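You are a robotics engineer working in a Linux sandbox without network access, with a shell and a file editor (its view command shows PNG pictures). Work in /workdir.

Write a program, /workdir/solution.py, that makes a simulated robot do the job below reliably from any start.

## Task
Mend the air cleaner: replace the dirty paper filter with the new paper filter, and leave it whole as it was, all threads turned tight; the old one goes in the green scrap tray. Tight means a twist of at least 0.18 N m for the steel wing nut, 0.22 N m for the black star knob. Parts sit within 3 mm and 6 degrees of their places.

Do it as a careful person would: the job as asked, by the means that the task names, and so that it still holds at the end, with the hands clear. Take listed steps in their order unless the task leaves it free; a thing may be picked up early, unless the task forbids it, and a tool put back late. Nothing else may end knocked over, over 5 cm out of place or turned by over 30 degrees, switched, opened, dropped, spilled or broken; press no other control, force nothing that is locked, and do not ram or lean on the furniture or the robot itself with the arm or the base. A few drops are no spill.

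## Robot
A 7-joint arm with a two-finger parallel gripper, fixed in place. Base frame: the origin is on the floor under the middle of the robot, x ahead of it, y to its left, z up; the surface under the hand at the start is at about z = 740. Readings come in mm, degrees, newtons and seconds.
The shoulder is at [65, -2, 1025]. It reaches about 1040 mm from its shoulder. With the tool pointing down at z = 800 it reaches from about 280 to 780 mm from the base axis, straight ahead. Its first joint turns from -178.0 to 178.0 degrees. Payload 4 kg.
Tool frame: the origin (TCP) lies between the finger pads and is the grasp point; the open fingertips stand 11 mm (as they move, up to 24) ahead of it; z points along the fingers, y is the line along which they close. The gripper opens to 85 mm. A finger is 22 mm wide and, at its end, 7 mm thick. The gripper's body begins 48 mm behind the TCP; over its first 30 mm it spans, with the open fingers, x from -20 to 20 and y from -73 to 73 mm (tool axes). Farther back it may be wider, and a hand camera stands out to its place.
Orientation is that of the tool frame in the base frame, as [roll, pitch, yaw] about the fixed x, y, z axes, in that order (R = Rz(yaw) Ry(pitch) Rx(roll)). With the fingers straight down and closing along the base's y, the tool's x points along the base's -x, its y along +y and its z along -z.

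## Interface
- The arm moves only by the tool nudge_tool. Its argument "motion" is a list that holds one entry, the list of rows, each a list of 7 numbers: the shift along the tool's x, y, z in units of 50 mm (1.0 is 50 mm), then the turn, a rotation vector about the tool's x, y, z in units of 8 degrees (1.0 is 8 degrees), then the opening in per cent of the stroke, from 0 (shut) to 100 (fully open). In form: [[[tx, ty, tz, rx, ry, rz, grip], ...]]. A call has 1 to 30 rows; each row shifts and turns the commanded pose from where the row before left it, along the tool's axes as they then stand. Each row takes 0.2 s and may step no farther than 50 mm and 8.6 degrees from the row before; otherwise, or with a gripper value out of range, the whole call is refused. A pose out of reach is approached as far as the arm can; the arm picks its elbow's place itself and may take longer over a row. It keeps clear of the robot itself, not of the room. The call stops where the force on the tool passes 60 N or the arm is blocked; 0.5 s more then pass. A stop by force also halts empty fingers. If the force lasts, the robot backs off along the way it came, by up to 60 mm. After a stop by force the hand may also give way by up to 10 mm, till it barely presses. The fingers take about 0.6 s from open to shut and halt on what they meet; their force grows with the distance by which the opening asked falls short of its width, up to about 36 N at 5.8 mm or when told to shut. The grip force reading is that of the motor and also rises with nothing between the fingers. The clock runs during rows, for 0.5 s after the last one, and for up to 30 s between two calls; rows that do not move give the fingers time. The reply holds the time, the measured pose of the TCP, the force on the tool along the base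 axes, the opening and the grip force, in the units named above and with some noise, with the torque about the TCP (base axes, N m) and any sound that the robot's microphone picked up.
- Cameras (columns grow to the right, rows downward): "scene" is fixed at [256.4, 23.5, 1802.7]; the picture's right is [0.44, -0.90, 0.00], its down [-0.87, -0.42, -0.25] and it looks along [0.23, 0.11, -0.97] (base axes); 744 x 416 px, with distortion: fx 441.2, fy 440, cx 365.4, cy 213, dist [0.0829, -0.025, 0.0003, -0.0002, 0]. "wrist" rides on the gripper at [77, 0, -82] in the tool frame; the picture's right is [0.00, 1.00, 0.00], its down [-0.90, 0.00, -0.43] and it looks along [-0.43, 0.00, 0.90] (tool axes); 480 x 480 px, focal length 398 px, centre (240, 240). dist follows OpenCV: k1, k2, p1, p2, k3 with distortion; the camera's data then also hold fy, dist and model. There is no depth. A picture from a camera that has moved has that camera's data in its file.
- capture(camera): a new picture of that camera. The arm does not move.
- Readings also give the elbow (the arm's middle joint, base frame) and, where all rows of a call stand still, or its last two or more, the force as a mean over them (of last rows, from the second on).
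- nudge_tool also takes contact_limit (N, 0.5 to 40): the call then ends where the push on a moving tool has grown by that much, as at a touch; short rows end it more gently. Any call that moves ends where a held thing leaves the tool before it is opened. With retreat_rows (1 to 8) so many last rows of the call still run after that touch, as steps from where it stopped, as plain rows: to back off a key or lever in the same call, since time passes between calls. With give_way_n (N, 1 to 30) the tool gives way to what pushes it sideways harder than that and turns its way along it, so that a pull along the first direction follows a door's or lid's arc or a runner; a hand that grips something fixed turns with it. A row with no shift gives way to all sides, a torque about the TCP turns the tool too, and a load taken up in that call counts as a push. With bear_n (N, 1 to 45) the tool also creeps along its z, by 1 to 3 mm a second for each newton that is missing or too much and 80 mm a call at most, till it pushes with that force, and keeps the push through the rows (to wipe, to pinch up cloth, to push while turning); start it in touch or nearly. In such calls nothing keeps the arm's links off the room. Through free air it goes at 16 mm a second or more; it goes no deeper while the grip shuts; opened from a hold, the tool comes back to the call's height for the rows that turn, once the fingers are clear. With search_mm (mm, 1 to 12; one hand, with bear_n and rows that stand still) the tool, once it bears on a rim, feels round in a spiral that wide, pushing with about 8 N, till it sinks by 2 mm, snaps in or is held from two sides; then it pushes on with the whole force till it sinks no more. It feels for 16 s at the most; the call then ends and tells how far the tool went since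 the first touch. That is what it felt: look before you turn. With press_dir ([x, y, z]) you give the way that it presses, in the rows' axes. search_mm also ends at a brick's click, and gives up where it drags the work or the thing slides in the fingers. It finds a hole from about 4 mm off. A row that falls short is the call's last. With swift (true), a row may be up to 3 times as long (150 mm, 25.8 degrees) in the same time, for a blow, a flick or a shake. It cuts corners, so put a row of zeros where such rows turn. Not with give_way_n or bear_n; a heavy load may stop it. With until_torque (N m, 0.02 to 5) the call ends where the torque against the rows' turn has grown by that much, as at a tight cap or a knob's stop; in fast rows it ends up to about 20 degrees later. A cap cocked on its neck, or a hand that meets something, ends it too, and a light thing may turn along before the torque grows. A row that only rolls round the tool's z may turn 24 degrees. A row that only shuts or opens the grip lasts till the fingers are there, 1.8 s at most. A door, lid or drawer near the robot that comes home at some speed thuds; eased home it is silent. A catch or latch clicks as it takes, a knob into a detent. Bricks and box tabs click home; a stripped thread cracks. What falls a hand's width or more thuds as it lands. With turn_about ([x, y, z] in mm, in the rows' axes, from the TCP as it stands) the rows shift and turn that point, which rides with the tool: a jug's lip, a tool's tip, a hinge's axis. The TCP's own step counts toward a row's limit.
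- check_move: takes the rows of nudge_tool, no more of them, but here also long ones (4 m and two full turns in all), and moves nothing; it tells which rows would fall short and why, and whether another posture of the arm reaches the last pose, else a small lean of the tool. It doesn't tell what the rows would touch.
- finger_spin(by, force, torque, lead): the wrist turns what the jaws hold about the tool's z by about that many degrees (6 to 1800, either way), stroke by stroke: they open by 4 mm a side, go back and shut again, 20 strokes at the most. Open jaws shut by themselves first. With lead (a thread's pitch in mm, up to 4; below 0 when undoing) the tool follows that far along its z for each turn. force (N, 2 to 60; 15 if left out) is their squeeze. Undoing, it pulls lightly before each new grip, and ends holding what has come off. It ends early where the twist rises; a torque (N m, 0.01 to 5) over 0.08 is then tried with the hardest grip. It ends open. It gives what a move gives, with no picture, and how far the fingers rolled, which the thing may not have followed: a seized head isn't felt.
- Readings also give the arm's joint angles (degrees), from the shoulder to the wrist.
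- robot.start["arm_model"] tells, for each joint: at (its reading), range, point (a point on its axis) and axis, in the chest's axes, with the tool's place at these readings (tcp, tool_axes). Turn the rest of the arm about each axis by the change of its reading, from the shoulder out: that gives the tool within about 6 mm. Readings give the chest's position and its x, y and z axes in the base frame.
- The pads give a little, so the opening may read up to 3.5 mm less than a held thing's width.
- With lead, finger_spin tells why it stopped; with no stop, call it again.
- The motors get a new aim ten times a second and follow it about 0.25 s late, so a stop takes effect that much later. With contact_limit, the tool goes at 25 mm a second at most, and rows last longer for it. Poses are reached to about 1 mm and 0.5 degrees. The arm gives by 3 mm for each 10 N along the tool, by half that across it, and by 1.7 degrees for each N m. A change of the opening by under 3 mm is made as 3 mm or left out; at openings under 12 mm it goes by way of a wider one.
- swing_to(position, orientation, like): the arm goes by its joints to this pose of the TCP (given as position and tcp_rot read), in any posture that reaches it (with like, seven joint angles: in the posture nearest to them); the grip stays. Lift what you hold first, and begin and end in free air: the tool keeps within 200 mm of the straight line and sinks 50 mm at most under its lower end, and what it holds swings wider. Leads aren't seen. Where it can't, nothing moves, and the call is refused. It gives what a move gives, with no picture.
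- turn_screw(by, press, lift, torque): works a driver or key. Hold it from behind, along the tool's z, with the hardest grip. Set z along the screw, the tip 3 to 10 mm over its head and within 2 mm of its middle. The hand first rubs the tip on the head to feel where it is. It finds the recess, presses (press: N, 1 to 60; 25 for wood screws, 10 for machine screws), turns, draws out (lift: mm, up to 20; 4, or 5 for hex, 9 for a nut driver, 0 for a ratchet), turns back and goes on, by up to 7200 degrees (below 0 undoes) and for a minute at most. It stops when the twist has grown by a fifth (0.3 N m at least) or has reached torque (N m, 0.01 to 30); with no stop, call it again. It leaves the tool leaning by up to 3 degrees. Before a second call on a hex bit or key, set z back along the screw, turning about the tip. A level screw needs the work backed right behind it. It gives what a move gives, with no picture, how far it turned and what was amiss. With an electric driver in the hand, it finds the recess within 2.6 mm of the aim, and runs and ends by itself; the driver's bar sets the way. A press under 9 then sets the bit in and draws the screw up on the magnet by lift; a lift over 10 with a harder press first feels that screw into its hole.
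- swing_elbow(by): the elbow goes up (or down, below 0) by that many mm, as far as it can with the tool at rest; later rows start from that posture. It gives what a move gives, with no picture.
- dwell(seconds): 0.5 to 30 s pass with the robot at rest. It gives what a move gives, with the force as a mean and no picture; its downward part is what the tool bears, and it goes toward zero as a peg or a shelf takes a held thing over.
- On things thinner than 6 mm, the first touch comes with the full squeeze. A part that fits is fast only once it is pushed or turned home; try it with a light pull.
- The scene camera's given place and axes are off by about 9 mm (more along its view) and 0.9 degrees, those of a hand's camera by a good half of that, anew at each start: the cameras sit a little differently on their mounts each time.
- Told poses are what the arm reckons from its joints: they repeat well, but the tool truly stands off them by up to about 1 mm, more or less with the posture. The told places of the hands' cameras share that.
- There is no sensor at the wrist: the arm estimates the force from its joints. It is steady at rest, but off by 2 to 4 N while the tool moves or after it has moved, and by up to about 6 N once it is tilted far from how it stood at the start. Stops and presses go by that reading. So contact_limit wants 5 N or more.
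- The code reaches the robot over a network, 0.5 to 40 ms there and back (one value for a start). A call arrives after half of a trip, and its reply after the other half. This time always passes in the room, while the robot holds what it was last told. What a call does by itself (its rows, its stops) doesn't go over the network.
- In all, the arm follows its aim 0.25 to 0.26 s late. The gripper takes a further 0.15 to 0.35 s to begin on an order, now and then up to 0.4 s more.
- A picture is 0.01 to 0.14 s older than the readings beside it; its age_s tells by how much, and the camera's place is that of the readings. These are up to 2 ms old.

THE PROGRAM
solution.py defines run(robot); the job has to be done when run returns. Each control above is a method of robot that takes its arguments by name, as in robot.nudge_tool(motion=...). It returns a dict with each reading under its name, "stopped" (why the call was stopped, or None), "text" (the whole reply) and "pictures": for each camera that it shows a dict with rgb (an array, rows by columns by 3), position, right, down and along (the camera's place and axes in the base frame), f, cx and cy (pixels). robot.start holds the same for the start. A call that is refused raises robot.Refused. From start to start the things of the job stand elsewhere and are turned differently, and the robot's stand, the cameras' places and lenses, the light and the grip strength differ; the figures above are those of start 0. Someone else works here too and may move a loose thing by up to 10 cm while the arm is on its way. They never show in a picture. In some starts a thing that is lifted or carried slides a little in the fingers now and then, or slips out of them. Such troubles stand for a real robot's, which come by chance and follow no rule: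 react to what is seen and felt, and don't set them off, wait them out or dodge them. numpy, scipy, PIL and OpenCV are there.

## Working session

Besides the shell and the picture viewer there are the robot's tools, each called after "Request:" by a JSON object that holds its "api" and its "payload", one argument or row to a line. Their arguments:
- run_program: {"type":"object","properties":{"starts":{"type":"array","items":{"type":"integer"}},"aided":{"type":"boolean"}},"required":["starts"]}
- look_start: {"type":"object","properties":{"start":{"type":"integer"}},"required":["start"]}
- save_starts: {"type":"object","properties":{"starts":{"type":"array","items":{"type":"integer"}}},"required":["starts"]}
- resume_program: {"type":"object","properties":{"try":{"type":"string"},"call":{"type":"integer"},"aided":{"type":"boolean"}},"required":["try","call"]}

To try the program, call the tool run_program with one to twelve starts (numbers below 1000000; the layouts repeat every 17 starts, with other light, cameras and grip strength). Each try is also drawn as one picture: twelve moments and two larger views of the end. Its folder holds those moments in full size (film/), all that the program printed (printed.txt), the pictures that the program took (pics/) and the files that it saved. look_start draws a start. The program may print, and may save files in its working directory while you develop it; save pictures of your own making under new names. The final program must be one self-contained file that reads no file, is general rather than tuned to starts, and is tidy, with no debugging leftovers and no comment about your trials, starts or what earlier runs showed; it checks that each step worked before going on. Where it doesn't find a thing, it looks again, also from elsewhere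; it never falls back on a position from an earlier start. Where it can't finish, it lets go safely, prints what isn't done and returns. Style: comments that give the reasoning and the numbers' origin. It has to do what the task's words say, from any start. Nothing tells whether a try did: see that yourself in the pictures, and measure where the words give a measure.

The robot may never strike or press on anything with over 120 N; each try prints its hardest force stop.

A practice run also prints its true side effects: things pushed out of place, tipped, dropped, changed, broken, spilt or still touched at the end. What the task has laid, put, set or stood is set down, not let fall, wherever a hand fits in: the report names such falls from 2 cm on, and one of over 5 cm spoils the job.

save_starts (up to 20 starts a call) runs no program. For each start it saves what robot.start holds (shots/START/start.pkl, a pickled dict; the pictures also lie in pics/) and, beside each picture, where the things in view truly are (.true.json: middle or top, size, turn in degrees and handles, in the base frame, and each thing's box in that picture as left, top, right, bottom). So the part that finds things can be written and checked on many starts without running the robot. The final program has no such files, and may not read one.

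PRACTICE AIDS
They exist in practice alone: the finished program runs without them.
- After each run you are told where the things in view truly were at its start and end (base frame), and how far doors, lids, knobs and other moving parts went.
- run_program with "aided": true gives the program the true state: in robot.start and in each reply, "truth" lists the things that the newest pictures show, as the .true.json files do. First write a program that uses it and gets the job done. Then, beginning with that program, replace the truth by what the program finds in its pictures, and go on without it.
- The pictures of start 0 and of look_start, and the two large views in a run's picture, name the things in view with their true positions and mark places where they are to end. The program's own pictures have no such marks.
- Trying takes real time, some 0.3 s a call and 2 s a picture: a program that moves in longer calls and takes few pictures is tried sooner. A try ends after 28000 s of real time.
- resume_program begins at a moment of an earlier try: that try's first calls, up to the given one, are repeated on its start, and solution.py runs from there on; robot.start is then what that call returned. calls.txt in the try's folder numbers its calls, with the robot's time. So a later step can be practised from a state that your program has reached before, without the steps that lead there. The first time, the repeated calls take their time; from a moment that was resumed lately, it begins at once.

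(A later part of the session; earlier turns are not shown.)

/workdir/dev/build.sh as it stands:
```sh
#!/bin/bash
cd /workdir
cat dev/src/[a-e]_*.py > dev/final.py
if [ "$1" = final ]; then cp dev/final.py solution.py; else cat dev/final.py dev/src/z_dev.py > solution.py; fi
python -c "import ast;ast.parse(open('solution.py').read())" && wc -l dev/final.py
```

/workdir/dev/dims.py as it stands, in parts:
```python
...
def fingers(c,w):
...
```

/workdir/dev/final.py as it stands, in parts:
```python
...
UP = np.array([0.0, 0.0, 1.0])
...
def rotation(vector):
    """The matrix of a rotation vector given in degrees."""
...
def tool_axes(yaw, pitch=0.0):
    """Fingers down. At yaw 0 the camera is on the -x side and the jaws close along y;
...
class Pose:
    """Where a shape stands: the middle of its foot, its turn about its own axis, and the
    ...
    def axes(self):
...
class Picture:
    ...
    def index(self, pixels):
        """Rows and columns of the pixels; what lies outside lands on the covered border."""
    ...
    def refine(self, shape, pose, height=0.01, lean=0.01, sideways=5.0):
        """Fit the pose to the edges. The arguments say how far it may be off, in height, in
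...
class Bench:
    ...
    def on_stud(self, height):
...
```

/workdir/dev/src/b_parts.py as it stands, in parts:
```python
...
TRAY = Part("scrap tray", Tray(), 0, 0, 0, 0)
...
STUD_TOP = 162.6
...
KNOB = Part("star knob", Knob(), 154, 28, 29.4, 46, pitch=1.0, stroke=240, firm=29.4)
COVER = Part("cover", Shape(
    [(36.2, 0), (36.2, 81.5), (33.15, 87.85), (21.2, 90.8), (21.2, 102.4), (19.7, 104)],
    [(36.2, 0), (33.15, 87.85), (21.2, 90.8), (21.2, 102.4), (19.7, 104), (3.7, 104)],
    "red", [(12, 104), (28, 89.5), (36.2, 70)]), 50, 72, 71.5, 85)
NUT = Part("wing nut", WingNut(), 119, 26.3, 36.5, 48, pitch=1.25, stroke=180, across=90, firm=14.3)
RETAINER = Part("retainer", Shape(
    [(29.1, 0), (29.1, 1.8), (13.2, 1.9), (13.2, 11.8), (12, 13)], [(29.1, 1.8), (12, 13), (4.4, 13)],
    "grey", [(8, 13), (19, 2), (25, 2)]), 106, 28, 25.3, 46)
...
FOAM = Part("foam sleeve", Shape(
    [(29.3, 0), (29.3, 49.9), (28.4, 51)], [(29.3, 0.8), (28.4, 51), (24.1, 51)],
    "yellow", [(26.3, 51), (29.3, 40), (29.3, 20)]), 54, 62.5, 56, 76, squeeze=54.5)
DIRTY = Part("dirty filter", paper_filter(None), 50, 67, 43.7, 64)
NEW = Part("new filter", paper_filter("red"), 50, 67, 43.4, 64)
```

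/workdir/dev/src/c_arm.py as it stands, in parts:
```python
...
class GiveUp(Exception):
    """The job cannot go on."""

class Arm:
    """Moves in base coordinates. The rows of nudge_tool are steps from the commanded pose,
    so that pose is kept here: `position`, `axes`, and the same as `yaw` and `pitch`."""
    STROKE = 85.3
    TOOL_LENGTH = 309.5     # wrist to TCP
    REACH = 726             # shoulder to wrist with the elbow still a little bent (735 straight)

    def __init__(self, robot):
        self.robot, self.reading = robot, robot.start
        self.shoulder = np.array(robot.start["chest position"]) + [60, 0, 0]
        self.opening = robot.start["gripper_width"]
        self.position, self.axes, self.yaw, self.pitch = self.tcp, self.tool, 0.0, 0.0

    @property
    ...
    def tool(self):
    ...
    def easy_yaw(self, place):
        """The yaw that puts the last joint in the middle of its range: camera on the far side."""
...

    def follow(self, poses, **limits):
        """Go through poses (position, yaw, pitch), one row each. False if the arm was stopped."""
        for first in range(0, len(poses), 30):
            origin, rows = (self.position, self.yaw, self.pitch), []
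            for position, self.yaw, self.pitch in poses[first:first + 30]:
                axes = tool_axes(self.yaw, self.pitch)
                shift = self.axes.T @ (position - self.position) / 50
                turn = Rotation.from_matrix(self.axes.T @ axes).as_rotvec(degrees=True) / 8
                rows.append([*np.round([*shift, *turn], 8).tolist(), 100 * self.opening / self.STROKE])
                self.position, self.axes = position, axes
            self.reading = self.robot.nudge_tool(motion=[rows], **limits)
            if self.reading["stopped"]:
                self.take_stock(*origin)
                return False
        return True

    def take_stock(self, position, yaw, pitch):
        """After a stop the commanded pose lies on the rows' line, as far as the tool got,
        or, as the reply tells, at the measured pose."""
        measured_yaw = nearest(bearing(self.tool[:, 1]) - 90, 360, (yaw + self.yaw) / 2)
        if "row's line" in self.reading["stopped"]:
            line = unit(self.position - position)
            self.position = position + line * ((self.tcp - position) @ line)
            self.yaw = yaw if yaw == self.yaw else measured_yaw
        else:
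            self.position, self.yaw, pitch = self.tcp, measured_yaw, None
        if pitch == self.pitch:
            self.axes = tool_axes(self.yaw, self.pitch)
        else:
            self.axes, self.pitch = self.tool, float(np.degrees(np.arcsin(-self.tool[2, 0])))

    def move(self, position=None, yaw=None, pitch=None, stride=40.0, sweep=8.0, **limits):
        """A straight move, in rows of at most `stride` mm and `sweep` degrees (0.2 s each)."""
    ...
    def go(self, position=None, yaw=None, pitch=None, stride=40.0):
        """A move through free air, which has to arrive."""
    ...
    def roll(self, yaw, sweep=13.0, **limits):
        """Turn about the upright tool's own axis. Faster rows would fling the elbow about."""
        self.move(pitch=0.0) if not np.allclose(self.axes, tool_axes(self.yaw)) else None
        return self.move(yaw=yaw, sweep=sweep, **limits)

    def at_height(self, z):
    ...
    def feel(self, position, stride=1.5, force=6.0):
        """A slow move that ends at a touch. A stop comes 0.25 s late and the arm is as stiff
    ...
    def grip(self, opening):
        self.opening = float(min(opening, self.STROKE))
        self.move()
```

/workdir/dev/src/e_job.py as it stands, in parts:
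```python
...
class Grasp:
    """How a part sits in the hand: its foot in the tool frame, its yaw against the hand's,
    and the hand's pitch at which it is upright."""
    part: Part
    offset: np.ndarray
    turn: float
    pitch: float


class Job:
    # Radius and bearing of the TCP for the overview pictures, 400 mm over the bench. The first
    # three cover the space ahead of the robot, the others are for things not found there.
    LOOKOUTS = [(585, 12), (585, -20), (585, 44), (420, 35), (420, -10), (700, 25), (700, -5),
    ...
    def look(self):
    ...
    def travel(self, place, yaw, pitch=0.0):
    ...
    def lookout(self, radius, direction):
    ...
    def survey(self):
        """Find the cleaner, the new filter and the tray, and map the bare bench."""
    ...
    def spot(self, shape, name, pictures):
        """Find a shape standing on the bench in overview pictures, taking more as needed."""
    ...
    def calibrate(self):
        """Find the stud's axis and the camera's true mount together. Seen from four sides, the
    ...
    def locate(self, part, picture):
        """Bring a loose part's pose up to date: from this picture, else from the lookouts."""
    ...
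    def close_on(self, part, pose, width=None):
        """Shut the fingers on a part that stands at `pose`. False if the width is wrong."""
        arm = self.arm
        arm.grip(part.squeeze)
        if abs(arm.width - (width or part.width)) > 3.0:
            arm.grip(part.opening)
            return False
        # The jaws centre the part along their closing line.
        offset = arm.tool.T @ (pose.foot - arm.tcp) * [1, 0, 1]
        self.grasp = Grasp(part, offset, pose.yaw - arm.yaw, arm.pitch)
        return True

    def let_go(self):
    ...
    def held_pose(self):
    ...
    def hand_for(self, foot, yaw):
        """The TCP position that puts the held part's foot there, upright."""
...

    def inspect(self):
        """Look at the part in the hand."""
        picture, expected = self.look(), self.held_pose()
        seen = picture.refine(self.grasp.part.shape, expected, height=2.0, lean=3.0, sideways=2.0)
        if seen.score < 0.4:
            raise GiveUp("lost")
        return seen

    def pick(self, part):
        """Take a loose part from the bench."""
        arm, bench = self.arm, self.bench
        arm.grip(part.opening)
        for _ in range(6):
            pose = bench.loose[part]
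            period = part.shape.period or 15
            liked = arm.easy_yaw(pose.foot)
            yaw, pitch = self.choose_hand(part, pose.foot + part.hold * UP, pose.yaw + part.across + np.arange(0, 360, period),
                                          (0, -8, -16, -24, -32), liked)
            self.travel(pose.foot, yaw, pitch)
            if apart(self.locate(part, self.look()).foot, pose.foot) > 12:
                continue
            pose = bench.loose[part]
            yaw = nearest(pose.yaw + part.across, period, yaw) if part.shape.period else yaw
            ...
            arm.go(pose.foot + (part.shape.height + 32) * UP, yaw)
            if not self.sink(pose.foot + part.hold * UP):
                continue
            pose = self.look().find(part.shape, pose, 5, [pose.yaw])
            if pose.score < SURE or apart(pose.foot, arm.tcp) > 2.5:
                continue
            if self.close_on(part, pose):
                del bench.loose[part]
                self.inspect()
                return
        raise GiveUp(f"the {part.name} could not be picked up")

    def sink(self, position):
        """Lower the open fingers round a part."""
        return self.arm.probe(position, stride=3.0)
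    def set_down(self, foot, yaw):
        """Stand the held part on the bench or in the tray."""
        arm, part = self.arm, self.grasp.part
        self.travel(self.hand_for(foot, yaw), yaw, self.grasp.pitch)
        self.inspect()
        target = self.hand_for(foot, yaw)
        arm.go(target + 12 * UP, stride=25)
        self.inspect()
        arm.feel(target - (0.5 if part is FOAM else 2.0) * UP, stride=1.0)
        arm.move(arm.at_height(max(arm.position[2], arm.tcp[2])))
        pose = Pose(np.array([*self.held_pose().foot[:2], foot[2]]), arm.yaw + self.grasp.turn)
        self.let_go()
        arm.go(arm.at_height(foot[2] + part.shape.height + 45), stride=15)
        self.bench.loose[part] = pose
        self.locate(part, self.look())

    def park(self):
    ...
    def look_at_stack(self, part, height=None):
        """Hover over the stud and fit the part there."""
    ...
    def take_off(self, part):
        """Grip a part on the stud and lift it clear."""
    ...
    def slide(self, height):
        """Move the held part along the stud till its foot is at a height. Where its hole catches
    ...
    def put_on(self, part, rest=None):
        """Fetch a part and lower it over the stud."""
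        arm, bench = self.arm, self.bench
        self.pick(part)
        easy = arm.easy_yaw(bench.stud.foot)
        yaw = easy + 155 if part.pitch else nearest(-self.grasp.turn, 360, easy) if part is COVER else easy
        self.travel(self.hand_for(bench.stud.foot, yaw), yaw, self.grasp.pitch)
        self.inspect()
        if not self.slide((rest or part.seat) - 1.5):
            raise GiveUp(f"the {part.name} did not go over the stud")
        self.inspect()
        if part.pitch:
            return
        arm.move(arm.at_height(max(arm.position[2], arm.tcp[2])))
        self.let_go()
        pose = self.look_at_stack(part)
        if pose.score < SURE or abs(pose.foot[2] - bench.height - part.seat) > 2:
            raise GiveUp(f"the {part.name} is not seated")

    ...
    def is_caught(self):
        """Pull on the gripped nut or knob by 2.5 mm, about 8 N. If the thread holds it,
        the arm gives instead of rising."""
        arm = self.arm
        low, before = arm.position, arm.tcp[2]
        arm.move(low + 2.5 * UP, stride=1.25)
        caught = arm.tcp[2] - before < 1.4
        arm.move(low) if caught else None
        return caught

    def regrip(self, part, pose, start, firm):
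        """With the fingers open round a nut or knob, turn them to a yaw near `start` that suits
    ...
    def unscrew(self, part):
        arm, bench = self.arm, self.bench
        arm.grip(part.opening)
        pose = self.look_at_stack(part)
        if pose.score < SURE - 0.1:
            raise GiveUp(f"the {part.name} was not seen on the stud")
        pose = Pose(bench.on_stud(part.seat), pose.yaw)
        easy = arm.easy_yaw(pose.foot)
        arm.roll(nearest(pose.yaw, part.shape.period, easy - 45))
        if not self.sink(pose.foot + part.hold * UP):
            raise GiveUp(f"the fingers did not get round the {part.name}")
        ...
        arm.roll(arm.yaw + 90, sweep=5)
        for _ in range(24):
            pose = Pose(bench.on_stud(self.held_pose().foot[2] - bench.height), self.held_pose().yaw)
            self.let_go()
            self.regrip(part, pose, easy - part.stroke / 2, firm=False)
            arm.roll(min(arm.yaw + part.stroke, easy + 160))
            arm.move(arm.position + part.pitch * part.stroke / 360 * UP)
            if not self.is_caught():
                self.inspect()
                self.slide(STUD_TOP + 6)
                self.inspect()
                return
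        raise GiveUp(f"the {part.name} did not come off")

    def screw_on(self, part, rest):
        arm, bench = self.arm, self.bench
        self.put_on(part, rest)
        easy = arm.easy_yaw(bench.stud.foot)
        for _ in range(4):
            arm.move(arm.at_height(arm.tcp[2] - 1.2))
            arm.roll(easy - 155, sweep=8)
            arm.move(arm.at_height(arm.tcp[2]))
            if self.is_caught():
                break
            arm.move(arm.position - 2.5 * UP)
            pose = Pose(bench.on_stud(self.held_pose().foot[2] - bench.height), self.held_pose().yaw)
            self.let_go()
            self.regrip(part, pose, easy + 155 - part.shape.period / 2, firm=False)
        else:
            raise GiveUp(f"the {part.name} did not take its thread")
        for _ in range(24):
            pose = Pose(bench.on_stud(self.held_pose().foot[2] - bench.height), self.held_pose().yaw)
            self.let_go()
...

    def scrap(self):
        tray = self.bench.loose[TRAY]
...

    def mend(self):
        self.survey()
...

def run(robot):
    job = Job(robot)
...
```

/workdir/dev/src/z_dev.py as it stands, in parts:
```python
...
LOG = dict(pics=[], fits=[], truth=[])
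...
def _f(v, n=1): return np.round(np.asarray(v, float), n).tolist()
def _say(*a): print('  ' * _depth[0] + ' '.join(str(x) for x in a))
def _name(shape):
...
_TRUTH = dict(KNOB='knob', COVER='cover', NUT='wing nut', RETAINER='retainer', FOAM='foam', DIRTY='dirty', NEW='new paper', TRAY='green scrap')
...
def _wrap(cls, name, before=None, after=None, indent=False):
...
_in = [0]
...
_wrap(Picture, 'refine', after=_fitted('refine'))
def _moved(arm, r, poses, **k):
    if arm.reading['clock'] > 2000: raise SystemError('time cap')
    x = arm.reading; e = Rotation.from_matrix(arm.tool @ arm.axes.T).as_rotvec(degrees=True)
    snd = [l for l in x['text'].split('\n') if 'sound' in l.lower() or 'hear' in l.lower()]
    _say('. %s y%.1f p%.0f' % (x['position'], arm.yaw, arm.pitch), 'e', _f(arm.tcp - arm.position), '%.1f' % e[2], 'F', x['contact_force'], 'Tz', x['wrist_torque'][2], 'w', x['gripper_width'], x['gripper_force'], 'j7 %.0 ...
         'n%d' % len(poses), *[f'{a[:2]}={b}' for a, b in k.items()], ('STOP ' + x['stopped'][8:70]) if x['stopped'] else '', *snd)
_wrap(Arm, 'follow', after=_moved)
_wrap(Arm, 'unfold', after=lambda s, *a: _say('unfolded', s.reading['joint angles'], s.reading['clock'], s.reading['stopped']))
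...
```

```bash
cd /workdir && python - <<'E'
p='dev/src/c_arm.py'; s=open(p).read()
a=s.index("    def follow(self"); b=s.index("    def take_stock(")
s=s[:a]+'''    def row(self, position, yaw, pitch):
        """The row that steps to a pose. The robot rounds rows to 0.1 mm and 0.01 degrees;
        doing so here lets the next row make up for it."""
        shift = np.round(self.axes.T @ (position - self.position), 1)
        turn = np.round(Rotation.from_matrix(self.axes.T @ tool_axes(yaw, pitch)).as_rotvec(degrees=True), 2)
        if abs(turn[2]) > 8.5:      # only a pure roll may be that long
            shift[:], turn[:2] = 0, 0
        self.position, self.axes = self.position + self.axes @ shift, self.axes @ rotation(turn)
        self.yaw, self.pitch = yaw, pitch
        return [*(shift / 50).tolist(), *(turn / 8).tolist(), 100 * self.opening / self.STROKE]

    def follow(self, poses, **limits):
        """Go through poses (position, yaw, pitch), one row each. False if the arm was stopped."""
        for first in range(0, len(poses), 30):
            origin = self.position, self.yaw, self.pitch
            self.reading = self.robot.nudge_tool(motion=[[self.row(*pose) for pose in poses[first:first + 30]]], **limits)
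            stopped = self.reading["stopped"]
            if stopped:
                self.take_stock(*origin)
            if self.held and (self.width < self.held - 6 or "left the tool" in (stopped or "")):
                raise Slipped
            if stopped:
                return False
        return True

'''+s[b:]
s=s.replace('''class Arm:''','''class Slipped(Exception):
    """The held part has left the fingers."""


class Arm:''')
s=s.replace('''        self.opening = robot.start["gripper_width"]
''','''        self.opening = robot.start["gripper_width"]
        self.held = None            # the width of what the fingers hold
''')
s=s.replace('''        self.move(pitch=0.0) if not np.allclose(self.axes, tool_axes(self.yaw)) else None
''','')
s=s.replace('''        self.opening = float(min(opening, self.STROKE))
''','''        self.opening, self.held = float(min(opening, self.STROKE)), None
''')
s=s.replace("            self.yaw = yaw if yaw == self.yaw else measured_yaw\n","            self.yaw = yaw if abs(yaw - self.yaw) < 1e-6 else measured_yaw\n")
open(p,'w').write(s)

p='dev/src/e_job.py'; s=open(p).read()
s=s.replace('''        self.grasp = Grasp(part, offset, pose.yaw - arm.yaw, arm.pitch)
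''','''        self.grasp, arm.held = Grasp(part, offset, pose.yaw - arm.yaw, arm.pitch), arm.width
''')
a=s.index("    def inspect(self):"); b=s.index("    def pick(self")
s=s[:a]+'''    def inspect(self):
        """Look at the part in the hand."""
        arm, grasp = self.arm, self.grasp
        picture, expected = self.look(), self.held_pose()
        base = grasp.bias if grasp.bias is not None else np.zeros(3)
        fits = [picture.refine(grasp.part.shape, Pose(expected.foot + arm.tool @ base - slid * UP, expected.yaw, expected.tilt),
                               height=2.0, lean=4.0, sideways=2.0) for slid in ((0,) if grasp.bias is None else (0, 3, 6, 9, 12))]
        seen = max(fits, key=lambda pose: pose.score)
        seen = fits[0] if fits[0].score > seen.score - 0.05 else seen
        if seen.score < 0.35:
            raise Slipped
        shift = arm.tool.T @ (seen.foot - expected.foot) - base
        lean = (np.array(seen.tilt) - expected.tilt) @ arm.tool[:, 1]
        if grasp.bias is None:
            grasp.bias = shift
        elif abs(shift[0] + 0.6 * shift[2]) > 1.0 or abs(lean) > 3:
            grasp.offset = grasp.offset + shift * [1, 0, 1]
            grasp.pitch += lean if abs(lean) > 3 else 0
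            grasp.shifted = True
        return tuple(shift) + (lean, seen.score, grasp.shifted)

'''+s[b:]
s=s.replace('''    pitch: float


class Job''','''    pitch: float
    bias: np.ndarray = None
    shifted: bool = False


class Job''')
s=s.replace('''        self.travel(self.hand_for(foot, yaw), yaw, self.grasp.pitch)
        self.inspect()
        target = self.hand_for(foot, yaw)
        arm.go(target + 12 * UP, stride=25)
        self.inspect()
        arm.feel(target - (0.5 if part is FOAM else 2.0) * UP, stride=1.0)''','''        self.travel(self.hand_for(foot, yaw), yaw, self.grasp.pitch)
        self.inspect()
        arm.go(self.hand_for(foot, yaw) + 15 * UP, stride=25)
        self.inspect()
        arm.feel(self.hand_for(foot, yaw) - (0.5 if part is FOAM else 4.0) * UP, stride=1.0)''')
s=s.replace('''        self.inspect()
        if not self.slide((rest or part.seat) - 1.5):''','''        self.inspect()
        if not part.pitch:
            arm.go(self.hand_for(bench.on_stud(STUD_TOP + 10), yaw), yaw, self.grasp.pitch)
        elif self.grasp.pitch:
            raise Slipped
        if not self.slide((rest or part.seat) - 1.5):''')
s=s.replace("part.seat) > 2:","part.seat) > 4:")
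s=s.replace("        arm.move(low) if caught else None\n","        if caught:\n            arm.move(low)\n")
s=s.replace('''            arm.move(arm.position + part.pitch * part.stroke / 360 * UP)
            if not self.is_caught():
                self.inspect()''','''            arm.move(arm.position + part.pitch * part.stroke / 360 * UP)
            if not self.is_caught():
                self.inspect()''')
a=s.index("        for _ in range(24):\n            pose = Pose(bench.on_stud(self.held_pose().foot[2] - bench.height), self.held_pose().yaw)\n            self.let_go()\n            self.regrip(part, pose, easy + part.stroke"); b=s.index("    def scrap(")
s=s[:a]+'''        for _ in range(24):
            pose = Pose(bench.on_stud(self.held_pose().foot[2] - bench.height), self.held_pose().yaw)
            self.let_go()
            self.regrip(part, pose, easy + 155 - part.shape.period / 2, firm=True)
            if self.tighten(easy - 140):
                self.let_go()
                self.look_at_stack(part)
                return
        raise GiveUp(f"the {part.name} did not get tight")

    def tighten(self, end):
        """One stroke to the yaw `end`. True if the thread got tight on the way."""
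        arm = self.arm
        for _ in range(10):
            if arm.roll(end, sweep=8, until_torque=0.3):
                return False
            twists = []
            for _ in range(20):
                if arm.yaw < end - 20:
                    return False
                arm.roll(arm.yaw - 3)
                twists.append(arm.reading["wrist_torque"][2])
                if len(twists) >= 3 and np.mean(twists[-3:]) > 0.55:
                    return True
                if len(twists) >= 3 and np.mean(twists[-3:]) < 0.2:
                    break
            if arm.yaw < end + 3:
                break
        return False

'''+s[b:]
a=s.index("    def mend(self):"); b=s.index("def run(robot)")
s=s[:a]+'''    def retrieve(self, part):
        arm, bench = self.arm, self.bench
        if arm.width > part.width - 4 and part is not FOAM or part is FOAM and "left" not in (arm.reading["stopped"] or ""):
            print("STILL HELD?")
        self.grasp = None
        arm.grip(part.opening)
        arm.go(arm.at_height(bench.height + 270))
        arm.go(pitch=0.0)
        self.look()
        pictures = [self.lookout(*place) for place in self.LOOKOUTS[:3]]
        pose = self.look_at_stack(part) if False else None
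        bench.loose[part] = self.spot(part.shape, part.name, pictures)

    def remove(self, part):
        if part in self.bench.loose:
            self.pick(part)
        elif part.pitch:
            self.unscrew(part)
        else:
            self.take_off(part)
        if part is DIRTY:
            self.scrap()
        else:
            self.park()

    def install(self, part):
        if part.pitch:
            self.screw_on(part, 128 if part is NUT else 160.4)
        else:
            self.put_on(part)

    def persist(self, step, part):
        for _ in range(4):
            try:
                return step(part)
            except Slipped:
                self.retrieve(part)
        raise GiveUp(f"the {part.name} keeps slipping")

    def mend(self):
        self.survey()
        self.calibrate()
        for part in (KNOB, COVER, NUT, RETAINER, FOAM):
            self.persist(self.remove, part)
        self.travel(self.bench.loose[TRAY].foot, self.arm.easy_yaw(self.bench.loose[TRAY].foot))
        self.locate(TRAY, self.look())
        self.persist(self.remove, DIRTY)
        for part in (NEW, FOAM, RETAINER, NUT, COVER, KNOB):
            self.persist(self.install, part)
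        self.lookout(*self.LOOKOUTS[0])
        print("DONE")


'''+s[b:]
open(p,'w').write(s)

p='dev/src/z_dev.py'; s=open(p).read()
s=s.replace("def _moved(arm, r, poses, **k):\n","""def _heldtruth(arm):
    job = LOG.get('job')
    if not job or not job.grasp: return ''
    nm = _name(job.grasp.part.shape)
    for t in arm.reading.get('truth') or []:
        if _TRUTH[nm] in t['name'] and 'centre' in t:
            return 'H%s t%s y%s' % (_f(arm.tool.T @ (np.array(t['centre']) - arm.tcp)), t['tilt'], t['yaw'])
    return ''
def _moved(arm, r, poses, **k):
""")
s=s.replace("'j7 %.0f' % x['joint angles'][6],","'j7 %.0f' % x['joint angles'][6], _heldtruth(arm),")
s=s.replace("_wrap(Arm, 'follow', after=_moved)","""_follow = Arm.follow
def _logged_follow(arm, poses, **k):
    try: return _follow(arm, poses, **k)
    finally: _moved(arm, None, poses, **k)
Arm.follow = _logged_follow
def _alltruth(job, *a):
    _say('SLIP', [(t['name'], t['centre'], t['foot_top_z'], t['tilt']) for t in job.arm.reading.get('truth') or [] if 'centre' in t and a[0].name.split()[-1] in t['name']])
_wrap(Job, 'retrieve', before=_alltruth)
_wrap(Job, 'inspect', before=lambda *a: _in.__setitem__(0, _in[0] + 1))
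_insp = Job.inspect
def _inspect(job):
    try: return _insp(job)
    finally: _in[0] = 0; _say('#%d inspected' % (len(LOG['pics']) - 1))
Job.inspect = _inspect""")
open(p,'w').write(s)
E
dev/build.sh
```

```text
1221 dev/final.py
```

Request:
{"api": "run_program", "payload": {
  "starts": [0,1,2,3,4,5,6,7,8,9,10,11],
  "aided": true
}}

```text
start 0: the program ran to its end; ended at 1048 s after 620 calls; force stops 0; side effects: none; picture: runs/018_start0/film.png
truly, at the start (base frame, mm): new paper filter middle [392.0, 158.0, 768.0], turned 170.0 degrees; red filter cover middle [550.0, 210.0, 842.0], turned -90.0 degrees; black star knob middle [550.0, 210.0, 904.0], turned -90.0 degrees; scrap top [435.0, -13.0, 744.0], turned -80.0 degrees
truly, at the end (base frame, mm): red filter cover middle [551.0, 210.0, 842.0], turned -94.0 degrees; black star knob middle [550.0, 210.0, 904.0], turned -19.0 degrees; dirty paper filter middle [435.0, -12.0, 772.0], turned -114.0 degrees; air cleaner leaflet middle [857.0, 192.0, 873.0], turned -89.0 degrees; green scrap tray middle [435.0, -13.0, 757.0], turned -80.0 degrees
 t=1044
        . [549.8, 210.1, 957.0] y-201.3 p0 e [0.2, 0.1, 0.5] 1.1 F [-0.6, 0.5, 0.5] Tz 0.11 w 45.5 0.0 j7 -41  n1 
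        #135 find KNOB [550.0, 209.9, 893.9] yaw 38.8 dtool [0.43, -0.05, -0.42] dyaw 11.2 lean 0.0 S 0.96 T [550.0, 210.0] z894.0 y-19.0 t0
. [549.8, 210.0, 959.4] y-201.3 p0 e [0.2, -0.0, -0.1] 1.1 F [-0.5, -0.3, 0.3] Tz 0.02 w 45.5 0.0 j7 -41  n1 
. [572.9, 121.3, 1139.8] y-166.7 p-25 e [0.6, -0.4, 0.3] 1.3 F [0.0, -0.5, 0.7] Tz 0.09 w 45.5 0.1 j7 2  n6 
DONE
                                                                                                                                                                                                                                                                                                                                                                                                                                                                                                                                                                                                                                                                                                                                                                                                                                                                                                                                                                                                                                                                                                                                                                                                                                                                                                                                                                                                                                                                                                                                                                                                                                                                                                                                                                                                                                                                                                                                                                                                                                                                                
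END 1047.6

start 1: the program ran to its end; ended at 744 s after 452 calls; force stops 3, the hardest at 104 N; side effects: ac retainer is still touched; picture: runs/018_start1/film.png
truly, at the start (base frame, mm): new paper filter middle [771.0, 94.0, 768.0], turned -157.0 degrees; red filter cover middle [650.0, 110.0, 842.0], turned -90.0 degrees; black star knob middle [650.0, 110.0, 904.0], turned -90.0 degrees; scrap top [606.0, -51.0, 744.0], turned -91.0 degrees
truly, at the end (base frame, mm): new paper filter middle [650.0, 110.0, 818.0], turned 177.0 degrees; yellow foam sleeve middle [650.0, 111.0, 820.0], turned -88.0 degrees; grey filter retainer middle [650.0, 110.0, 854.0], turned -105.0 degrees; red filter cover middle [569.0, 289.0, 792.0], turned -71.0 degrees; steel wing nut middle [650.0, 110.0, 874.0], turned 34.0 degrees; black star knob middle [510.0, 150.0, 750.0], turned -102.0 degrees; dirty paper filter middle [607.0, -50.0, 772.0], turned -106.0 degrees; scrap top [606.0, -51.0, 744.0], turned -91.0 degrees; green scrap tray middle [606.0, -51.0, 757.0], turned -91.0 degrees; air cleaner leaflet middle [978.0, 198.0, 873.0], turned -98.0 degrees
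.0 F [-4.7, -2.3, 7.9] Tz 0.31 w 58.4 28.5 j7 -75  n2 STOP in row 2: the force on the tool passed its limit at 74 N (the 
          . [659.4, 102.8, 858.8] y-214.0 p-26 e [0.0, 0.0, 0.0] 0.0 F [-7.6, -2.4, 8.0] Tz 0.31 w 61.2 23.0 j7 -75  n2 STOP in row 2: the force on the tool passed its limit at 60 N (the 
Not done: the arm was stopped: stopped in row 2: the force on the tool passed its limit at 60 N (the readings are from after the stop); the commanded pose is now the measured one
                                                                                                                                                                                                                                                                                                                                                                                                                                                                                                                                                                                                                                                                                                                                                                                                                                                                                                                                                                                                                                                                                                                                                                                                                                                                                                                                                                                                                                                                                                                                                                                                                                                                                                                                                                                                                                                                                                                                                                                       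                                                                                         
END 744.4

start 2: the program ran to its end; ended at 669 s after 413 calls; force stops 0; side effects: none; picture: runs/018_start2/film.png
truly, at the start (base frame, mm): new paper filter middle [624.0, 307.0, 768.0], turned -17.0 degrees; red filter cover middle [700.0, 210.0, 842.0], turned -90.0 degrees; black star knob middle [700.0, 210.0, 904.0], turned -90.0 degrees; scrap top [686.0, -22.0, 744.0], turned -101.0 degrees
truly, at the end (base frame, mm): new paper filter middle [700.0, 210.0, 818.0], turned 2.0 degrees; yellow foam sleeve middle [704.0, 213.0, 857.0], turned -87.0 degrees; grey filter retainer middle [459.0, 130.0, 746.0], turned -94.0 degrees; red filter cover middle [469.0, 280.0, 792.0], turned -74.0 degrees; steel wing nut middle [559.0, 80.0, 748.0], turned -84.0 degrees; black star knob middle [560.0, 170.0, 750.0], turned -72.0 degrees; dirty paper filter middle [688.0, -21.0, 772.0], turned -109.0 degrees
823.0 y-87.0 t14
      . [173.5, 531.7, 1141.6] y-102.0 p-25 e [0.5, -0.9, 1.3] -0.2 F [3.4, 0.0, 1.9] Tz 0.28 w 75.6 0.0 j7 -21  n20 
      #95 find FOAM [182.5, 566.3, 740.3] yaw 0.0 dtool [0.0, 0.0, 0.0] dyaw 0.0 lean 0.0 S 0.00 
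      . [359.8, -428.7, 1140.4] y-235.0 p-25 e [-0.1, 0.3, 0.1] 0.3 F [0.3, 0.3, 0.1] Tz -0.1 w 75.6 0.1 j7 12  n25 
      #96 find FOAM [379.7, -457.7, 740.3] yaw 0.0 dtool [0.0, 0.0, 0.0] dyaw 0.0 lean 0.0 S 0.00 
Not done: the foam sleeve was not found
                                                                                                                                                                                                                                                                                                                                                                                                                                                                                                                                                                                                                                                                                                                                                                                                                                                                                                                                                                                                                                                                                                                                                                                                                                                                                                                                                                                                                                                                                                                                                                                                                                                                                                                                                                                                                                                                                                                                                                                                                                                                                
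END 669.4

start 3: the program ran to its end; ended at 722 s after 468 calls; force stops 0; side effects: none; picture: runs/018_start3/film.png
truly, at the start (base frame, mm): new paper filter middle [540.0, 297.0, 768.0], turned -77.0 degrees; red filter cover middle [550.0, 160.0, 842.0], turned -90.0 degrees; black star knob middle [550.0, 160.0, 904.0], turned -90.0 degrees; scrap top [521.0, -166.0, 744.0], turned -63.0 degrees; yellow fuse middle [519.0, -357.0, 762.0], turned -90.0 degrees; green scrap tray middle [521.0, -166.0, 757.0], turned -63.0 degrees; yellow fuse middle [519.0, -399.0, 762.0], turned -90.0 degrees; blue fuse middle [581.0, -357.0, 762.0], turned -90.0 degrees; blue fuse middle [519.0, -441.0, 762.0], turned -90.0 degrees; green fuse middle [581.0, -399.0, 762.0], turned -90.0 degrees; red fuse middle [519.0, -483.0, 762.0], turned -90.0 degrees; orange fuse middle [581.0, -441.0, 762.0], turned -90.0 degrees; brown relay middle [647.0, -360.0, 765.0], turned -90.0 degrees
truly, at the end (base frame, mm): new paper filter middle [551.0, 160.0, 818.0], turned -89.0 degrees; yellow foam sleeve middle [550.0, 160.0, 820.0], turned -88.0 degrees; grey filter retainer middle [501.0, 10.0, 746.0], turned -112.0 degrees; red filter cover middle [371.0, 241.0, 792.0], turned -71.0 degrees; black star knob middle [421.0, 90.0, 750.0], turned -136.0 degrees; dirty paper filter middle [522.0, -165.0, 772.0], turned -127.0 degrees; scrap top [521.0, -166.0, 744.0], turned -63.0 degrees; air cleaner leaflet middle [827.0, 129.0, 873.0], turned -74.0 degrees; green scrap tray middle [521.0, -166.0, 757.0], turned -63.0 degrees
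nk [540.0, 159.9, 802.3] t=719
          . [540.3, 159.7, 814.3] y-165.0 p-25 e [0.3, -0.2, 0.0] 0.2 F [0.3, -0.7, 0.7] Tz 0.18 w 76.1 0.6 j7 -6  n7 co=6.0 STOP in row 5: the force on the tool changed by as much as was aske
          . [540.4, 159.2, 814.3] y-165.0 p-25 e [0.4, -0.7, -0.0] -0.1 F [0.9, -0.6, 1.7] Tz 0.04 w 76.3 1.1 j7 -6  n4 co=6.0 STOP in row 3: the force on the tool changed by as much as was aske
        < sink False
Not done: the foam sleeve could not be picked up
                                                                                                                                                                                                                                                                                                                                                                                                                                                                                                                                                                                                                                                                                                                                                                                                                                                                                                                                                                                                                                                                                                                                                                                                                                                                                                                                                                                                                                                                                                                                                                                                                                                                                                                                                                                                                                                                                                                                                                                       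                                                                                         
END 722.1

start 4: the program ran to its end; ended at 1089 s after 650 calls; force stops 0; side effects: none; picture: runs/018_start4/film.png
truly, at the start (base frame, mm): new paper filter middle [603.0, 317.0, 768.0], turned -6.0 degrees; red filter cover middle [700.0, 160.0, 842.0], turned -90.0 degrees; black star knob middle [700.0, 160.0, 904.0], turned -90.0 degrees; scrap top [592.0, 6.0, 744.0], turned -116.0 degrees; green scrap tray middle [592.0, 6.0, 757.0], turned -116.0 degrees
truly, at the end (base frame, mm): red filter cover middle [700.0, 160.0, 842.0], turned -90.0 degrees; black star knob middle [700.0, 160.0, 904.0], turned 22.0 degrees; dirty paper filter middle [593.0, 7.0, 772.0], turned -103.0 degrees; green scrap tray middle [592.0, 6.0, 757.0], turned -116.0 degrees
85
        . [700.0, 160.1, 956.2] y-221.3 p0 e [-0.2, 0.1, -0.2] 1.0 F [-0.9, -0.6, 1.4] Tz -0.12 w 45.7 0.1 j7 -62  n1 
        #135 find KNOB [700.5, 159.8, 892.8] yaw 80.7 dtool [0.32, 0.02, 0.56] dyaw 52.0 lean 0.0 S 0.95 T [700.0, 160.0] z894.0 y22.0 t0
. [699.9, 160.4, 959.5] y-221.3 p0 e [-0.3, 0.4, 0.1] 1.1 F [-1.5, 0.9, 1.0] Tz -0.12 w 45.7 0.0 j7 -61  n1 
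. [572.4, 120.1, 1139.3] y-166.6 p-25 e [0.2, -1.5, -0.1] 0.9 F [-1.7, -1.1, 0.2] Tz -0.03 w 45.7 0.1 j7 -11  n8 
DONE
                                                                                                                                                                                                                                                                                                                                                                                                                                                                                                                                                                                                                                                                                                                                                                                                                                                                                                                                                                                                                                                                                                                                                                                                                                                                                                                                                                                                                                                                                                                                                                                                                                                                                                                                                                                                                                                                                                                                                                                                                                                                                
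END 1088.8

start 5: the program ran to its end; ended at 1059 s after 627 calls; force stops 0; side effects: none; picture: runs/018_start5/film.png
truly, at the start (base frame, mm): new paper filter middle [660.0, 111.0, 768.0], turned -125.0 degrees; red filter cover middle [550.0, 60.0, 842.0], turned -90.0 degrees; black star knob middle [550.0, 60.0, 904.0], turned -90.0 degrees; scrap top [610.0, -195.0, 744.0], turned -97.0 degrees
truly, at the end (base frame, mm): red filter cover middle [551.0, 60.0, 842.0], turned -90.0 degrees; black star knob middle [550.0, 60.0, 904.0], turned 19.0 degrees; dirty paper filter middle [611.0, -194.0, 772.0], turned -117.0 degrees; air cleaner leaflet middle [885.0, 115.0, 873.0], turned -102.0 degrees
b t=1054
        . [549.8, 60.0, 957.6] y-223.8 p0 e [-0.4, -0.7, 0.3] 0.7 F [1.4, 1.5, 0.0] Tz -0.23 w 45.6 0.0 j7 -45  n1 
        #135 find KNOB [550.4, 60.4, 894.5] yaw 79.5 dtool [0.29, 0.07, -0.17] dyaw 49.4 lean 0.0 S 0.97 T [550.0, 60.0] z894.0 y19.0 t0
. [549.8, 60.8, 960.2] y-223.8 p0 e [-0.4, 0.1, -0.1] 0.7 F [0.1, 1.0, -0.8] Tz -0.21 w 45.6 0.0 j7 -45  n1 
. [571.0, 122.4, 1140.7] y-166.6 p-25 e [-1.2, 0.7, 0.4] 0.8 F [-0.3, -0.7, -0.1] Tz -0.22 w 46.0 0.1 j7 1  n8 
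DONE
                                                                                                                                                                                                                                                                                                                                                                                                                                                                                                                                                                                                                                                                                                                                                                                                                                                                                                                                                                                                                                                                                                                                                                                                                                                                                                                                                                                                                                                                                                                                                                                                                                                                                                                                                                                                                                                                                                                                                                                                                                                                                
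END 1058.5

start 6: the program ran to its end; ended at 740 s after 488 calls; force stops 0; side effects: ac foam is still touched; picture: runs/018_start6/film.png
truly, at the start (base frame, mm): new paper filter middle [682.0, 404.0, 768.0], turned -65.0 degrees; red filter cover middle [600.0, 210.0, 842.0], turned -90.0 degrees; black star knob middle [600.0, 210.0, 904.0], turned -90.0 degrees; scrap top [509.0, 1.0, 744.0], turned -78.0 degrees
truly, at the end (base frame, mm): new paper filter middle [600.0, 210.0, 818.0], turned -62.0 degrees; yellow foam sleeve middle [600.0, 212.0, 819.0], turned -62.0 degrees; red filter cover middle [500.0, 391.0, 792.0], turned -70.0 degrees; black star knob middle [459.0, 251.0, 750.0], turned -87.0 degrees; dirty paper filter middle [509.0, 1.0, 772.0], turned -111.0 degrees; green scrap tray middle [509.0, 1.0, 757.0], turned -78.0 degrees; air cleaner leaflet middle [877.0, 320.0, 873.0], turned -93.0 degrees
ed by as much as was aske
          . [602.9, 219.6, 810.5] y-165.0 p-25 e [1.2, -1.1, -0.0] -0.2 F [2.1, -1.6, 1.7] Tz -0.16 w 76.0 0.6 j7 -15  n4 co=6.0 STOP in row 4: the force on the tool changed by as much as was aske
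          . [602.0, 219.3, 810.6] y-165.0 p-25 e [0.3, -1.4, -0.0] -0.2 F [2.5, -1.4, 2.1] Tz -0.1 w 76.0 1.2 j7 -15  n3 co=6.0 STOP in row 3: the force on the tool changed by as much as was aske
        < sink False
Not done: the foam sleeve could not be picked up
                                                                                                                                                                                                                                                                                                                                                                                                                                                                                                                                                                                                                                                                                                                                                                                                                                                                                                                                                                                                                                                                                                                                                                                                                                                                                                                                                                                                                                                                                                                                                                                                                                                                                                                                                                                                                                                                                                                                                                                                                                                                                
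END 740.1

start 7: the program ran to its end; ended at 752 s after 494 calls; force stops 0; side effects: none; picture: runs/018_start7/film.png
truly, at the start (base frame, mm): new paper filter middle [377.0, 141.0, 768.0], turned 67.0 degrees; red filter cover middle [550.0, 110.0, 842.0], turned -90.0 degrees; black star knob middle [550.0, 110.0, 904.0], turned -90.0 degrees; scrap top [460.0, -127.0, 744.0], turned -116.0 degrees; green scrap tray middle [460.0, -127.0, 757.0], turned -116.0 degrees; yellow fuse middle [519.0, -407.0, 762.0], turned -90.0 degrees; yellow fuse middle [519.0, -449.0, 762.0], turned -90.0 degrees; blue fuse middle [581.0, -407.0, 762.0], turned -90.0 degrees; blue fuse middle [519.0, -491.0, 762.0], turned -90.0 degrees; green fuse middle [581.0, -449.0, 762.0], turned -90.0 degrees
truly, at the end (base frame, mm): new paper filter middle [550.0, 110.0, 818.0], turned 50.0 degrees; yellow foam sleeve middle [550.0, 110.0, 820.0], turned -77.0 degrees; red filter cover middle [500.0, 300.0, 792.0], turned -68.0 degrees; steel wing nut middle [420.0, 40.0, 748.0], turned -100.0 degrees; black star knob middle [620.0, -21.0, 750.0], turned -122.0 degrees; dirty paper filter middle [461.0, -127.0, 772.0], turned -121.0 degrees; green scrap tray middle [460.0, -127.0, 757.0], turned -116.0 degrees; air cleaner leaflet middle [826.0, 48.0, 873.0], turned -73.0 degrees
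41.5, 103.9, 802.4] t=749
          . [541.7, 104.0, 814.1] y-165.0 p-25 e [0.2, 0.2, -0.0] -0.2 F [-1.7, -0.5, 0.0] Tz 0.05 w 76.0 0.6 j7 -34  n7 co=6.0 STOP in row 5: the force on the tool changed by as much as was aske
          . [541.4, 104.0, 814.0] y-165.0 p-25 e [-0.1, 0.2, 0.0] -0.1 F [-1.8, -0.7, 0.4] Tz -0.07 w 76.0 0.1 j7 -34  n4 co=6.0 STOP in row 3: the force on the tool changed by as much as was aske
        < sink False
Not done: the foam sleeve could not be picked up
                                                                                                                                                                                                                                                                                                                                                                                                                                                                                                                                                                                                                                                                                                                                                                                                                                                                                                                                                                                                                                                                                                                                                                                                                                                                                                                                                                                                                                                                                                                                                                                                                                                                                                                                                                                                                                                                                                                                                                                       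                                                                                         
END 751.7

start 8: the program ran to its end; ended at 636 s after 416 calls; force stops 0; side effects: none; picture: runs/018_start8/film.png
truly, at the start (base frame, mm): new paper filter middle [419.0, 166.0, 768.0], turned 119.0 degrees; red filter cover middle [550.0, 110.0, 842.0], turned -90.0 degrees; black star knob middle [550.0, 110.0, 904.0], turned -90.0 degrees; scrap top [476.0, -75.0, 744.0], turned -57.0 degrees
truly, at the end (base frame, mm): new paper filter middle [550.0, 110.0, 818.0], turned 102.0 degrees; yellow foam sleeve middle [547.0, 115.0, 863.0], turned -92.0 degrees; grey filter retainer middle [390.0, 280.0, 746.0], turned -63.0 degrees; red filter cover middle [550.0, 310.0, 792.0], turned -70.0 degrees; steel wing nut middle [641.0, -10.0, 748.0], turned -92.0 degrees; black star knob middle [411.0, 61.0, 750.0], turned -140.0 degrees; dirty paper filter middle [481.0, -82.0, 772.0], turned -114.0 degrees; scrap top [476.0, -75.0, 744.0], turned -57.0 degrees; yellow fuse middle [519.0, -407.0, 762.0], turned -90.0 degrees; yellow fuse middle [519.0, -449.0, 762.0], turned -90.0 degrees; blue fuse middle [519.0, -491.0, 762.0], turned -90.0 degrees; red fuse middle [519.0, -533.0, 762.0], turned -90.0 degrees; blue fuse middle [581.0, -407.0, 762.0], turned -90.0 degrees; green fuse middle [581.0, -449.0, 762.0], turned -90.0 degrees; orange fuse middle [581.0, -491.0, 762.0], turned -90.0 degrees; green fuse middle [581.0, -533.0, 762.0], turned -90.0 degrees
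13
      . [174.1, 531.7, 1140.3] y-102.0 p-25 e [1.0, -0.9, 1.0] 0.0 F [-1.5, -0.8, -1.1] Tz -0.19 w 75.7 0.1 j7 -15  n20 
      #96 find FOAM [185.4, 560.5, 739.3] yaw 0.0 dtool [0.0, 0.0, 0.0] dyaw 0.0 lean 0.0 S 0.00 
      . [360.8, -427.7, 1139.8] y-235.0 p-25 e [0.8, 1.3, 0.5] -0.1 F [-1.2, -0.3, 0.4] Tz 0.09 w 75.7 0.1 j7 16  n25 
      #97 find FOAM [527.1, -423.6, 739.3] yaw 0.0 dtool [55.59, -143.81, 25.81] dyaw 0.0 lean -0.0 S 0.25 
Not done: the foam sleeve was not found
                                                                                                                                                                                                                                                                                                                                                                                                                                                                                                                                                                                                                                                                                                                                                                                                                                                                                                                                                                                                                                                                                                                                                                                                                                                                                                                                                                                                                                                                                                                                                                                                                                                                                                                                                                                                                                                                                                                                                                                       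                                                                                         
END 636.4

start 9: the program ran to its end; ended at 767 s after 510 calls; force stops 0; side effects: none; picture: runs/018_start9/film.png
truly, at the start (base frame, mm): new paper filter middle [494.0, 152.0, 768.0], turned 42.0 degrees; red filter cover middle [600.0, 110.0, 842.0], turned -90.0 degrees; black star knob middle [600.0, 110.0, 904.0], turned -90.0 degrees; scrap top [573.0, -100.0, 744.0], turned -126.0 degrees; green scrap tray middle [573.0, -100.0, 757.0], turned -126.0 degrees; yellow fuse middle [569.0, -407.0, 762.0], turned -90.0 degrees
truly, at the end (base frame, mm): new paper filter middle [600.0, 109.0, 818.0], turned 24.0 degrees; yellow foam sleeve middle [601.0, 109.0, 820.0], turned -96.0 degrees; grey filter retainer middle [380.0, 189.0, 746.0], turned -71.0 degrees; red filter cover middle [411.0, 29.0, 792.0], turned -97.0 degrees; steel wing nut middle [460.0, 258.0, 748.0], turned -42.0 degrees; black star knob middle [550.0, 248.0, 750.0], turned -94.0 degrees; green scrap tray middle [573.0, -100.0, 757.0], turned -126.0 degrees; air cleaner leaflet middle [867.0, 201.0, 873.0], turned -111.0 degrees
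 [597.3, 105.1, 803.2] t=764
          . [598.0, 104.0, 808.6] y-165.0 p-25 e [0.7, -1.1, -0.0] 0.3 F [-1.2, 1.0, 1.7] Tz -0.28 w 75.6 0.1 j7 -3  n7 co=6.0 STOP in row 7: the force on the tool changed by as much as was aske
          . [597.9, 104.5, 808.4] y-165.0 p-25 e [0.6, -0.6, -0.0] 0.4 F [0.2, -0.3, 0.2] Tz -0.18 w 75.6 0.1 j7 -3  n2 co=6.0 STOP in row 2: the force on the tool changed by as much as was aske
        < sink False
Not done: the foam sleeve could not be picked up
                                                                                                                                                                                                                                                                                                                                                                                                                                                                                                                                                                                                                                                                                                                                                                                                                                                                                                                                                                                                                                                                                                                                                                                                                                                                                                                                                                                                                                                                                                                                                                                                                                                                                                                                                                                                                                                                                                                                                                                       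                                                                                         
END 767.4

start 10: the program ran to its end; ended at 676 s after 428 calls; force stops 0; side effects: none; picture: runs/018_start10/film.png
truly, at the start (base frame, mm): new paper filter middle [793.0, 211.0, 768.0], turned 3.0 degrees; red filter cover middle [650.0, 210.0, 842.0], turned -90.0 degrees; black star knob middle [650.0, 210.0, 904.0], turned -90.0 degrees; scrap top [723.0, 41.0, 744.0], turned -96.0 degrees
truly, at the end (base frame, mm): new paper filter middle [650.0, 210.0, 818.0], turned -22.0 degrees; yellow foam sleeve middle [653.0, 202.0, 860.0], turned -85.0 degrees; grey filter retainer middle [500.0, 380.0, 746.0], turned -70.0 degrees; red filter cover middle [470.0, 130.0, 792.0], turned -92.0 degrees; steel wing nut middle [571.0, 30.0, 748.0], turned -85.0 degrees; black star knob middle [521.0, 280.0, 750.0], turned -89.0 degrees; dirty paper filter middle [724.0, 42.0, 772.0], turned -102.0 degrees
.1, 532.1, 1140.9] y-102.0 p-25 e [0.1, -0.5, 1.2] -0.2 F [0.6, 0.7, 1.2] Tz 0.17 w 75.6 0.2 j7 -16  n20 
            #101 find FOAM [184.4, 568.2, 739.7] yaw 0.0 dtool [0.0, 0.0, 0.0] dyaw 0.0 lean 0.0 S 0.00 
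            . [360.5, -428.5, 1139.6] y-235.0 p-25 e [0.6, 0.5, -0.1] 0.1 F [-0.5, 1.3, 0.0] Tz 0.21 w 75.6 0.1 j7 16  n25 
            #102 find FOAM [631.2, -322.8, 739.7] yaw 0.0 dtool [29.62, -284.66, 12.69] dyaw 0.0 lean 0.0 S 0.25 
Not done: the foam sleeve was not found
                                                                                                                                                                                                                                                                                                                                                                                                                                                                                                                                                                                                                                                                                                                                                                                                                                                                                                                                                                                                                                                                                                                                                                                                                                                                                                                                                                                                                                                                                                                                                                                                                                                                                                                                                                                                                                                                                                                                                                                                                                                                                
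END 676.3

start 11: the program ran to its end; ended at 1157 s after 691 calls; force stops 0; side effects: none; picture: runs/018_start11/film.png
truly, at the start (base frame, mm): new paper filter middle [490.0, 168.0, 768.0], turned -141.0 degrees; red filter cover middle [650.0, 160.0, 842.0], turned -90.0 degrees; black star knob middle [650.0, 160.0, 904.0], turned -90.0 degrees; scrap top [565.0, -101.0, 744.0], turned -57.0 degrees
truly, at the end (base frame, mm): red filter cover middle [651.0, 159.0, 842.0], turned -90.0 degrees; black star knob middle [650.0, 160.0, 904.0], turned -86.0 degrees; dirty paper filter middle [567.0, -102.0, 772.0], turned -116.0 degrees; scrap top [565.0, -101.0, 744.0], turned -57.0 degrees; green scrap tray middle [565.0, -101.0, 757.0], turned -57.0 degrees
b t=1154
        . [649.4, 159.4, 955.2] y-208.3 p0 e [-0.1, -0.3, -0.1] 0.1 F [0.2, -0.7, 1.9] Tz 0.1 w 45.6 0.0 j7 -40  n1 
        #147 find KNOB [650.0, 159.6, 892.7] yaw 33.5 dtool [0.54, -0.05, -0.38] dyaw 3.7 lean 0.0 S 0.96 T [650.0, 160.0] z894.0 y-86.0 t0
. [649.5, 159.8, 958.5] y-208.3 p0 e [-0.0, 0.1, 0.2] 0.1 F [0.4, -0.6, 0.8] Tz 0.18 w 45.6 0.0 j7 -40  n1 
. [572.5, 121.7, 1138.7] y-166.6 p-25 e [0.3, 0.1, 0.4] 0.4 F [-0.7, -0.7, 2.2] Tz 0.12 w 45.6 0.1 j7 1  n7 
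DONE
                                                                                                                                                                                                                                                                                                                                                                                                                                                                                                                                                                                                                                                                                                                                                                                                                                                                                                                                                                                                                                                                                                                                                                                                                                                                                                                                                                                                                                                                                                                                                                                                                                                                                                                                                                                                                                                                                                                                                                                                                                                                                
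END 1157.3
```

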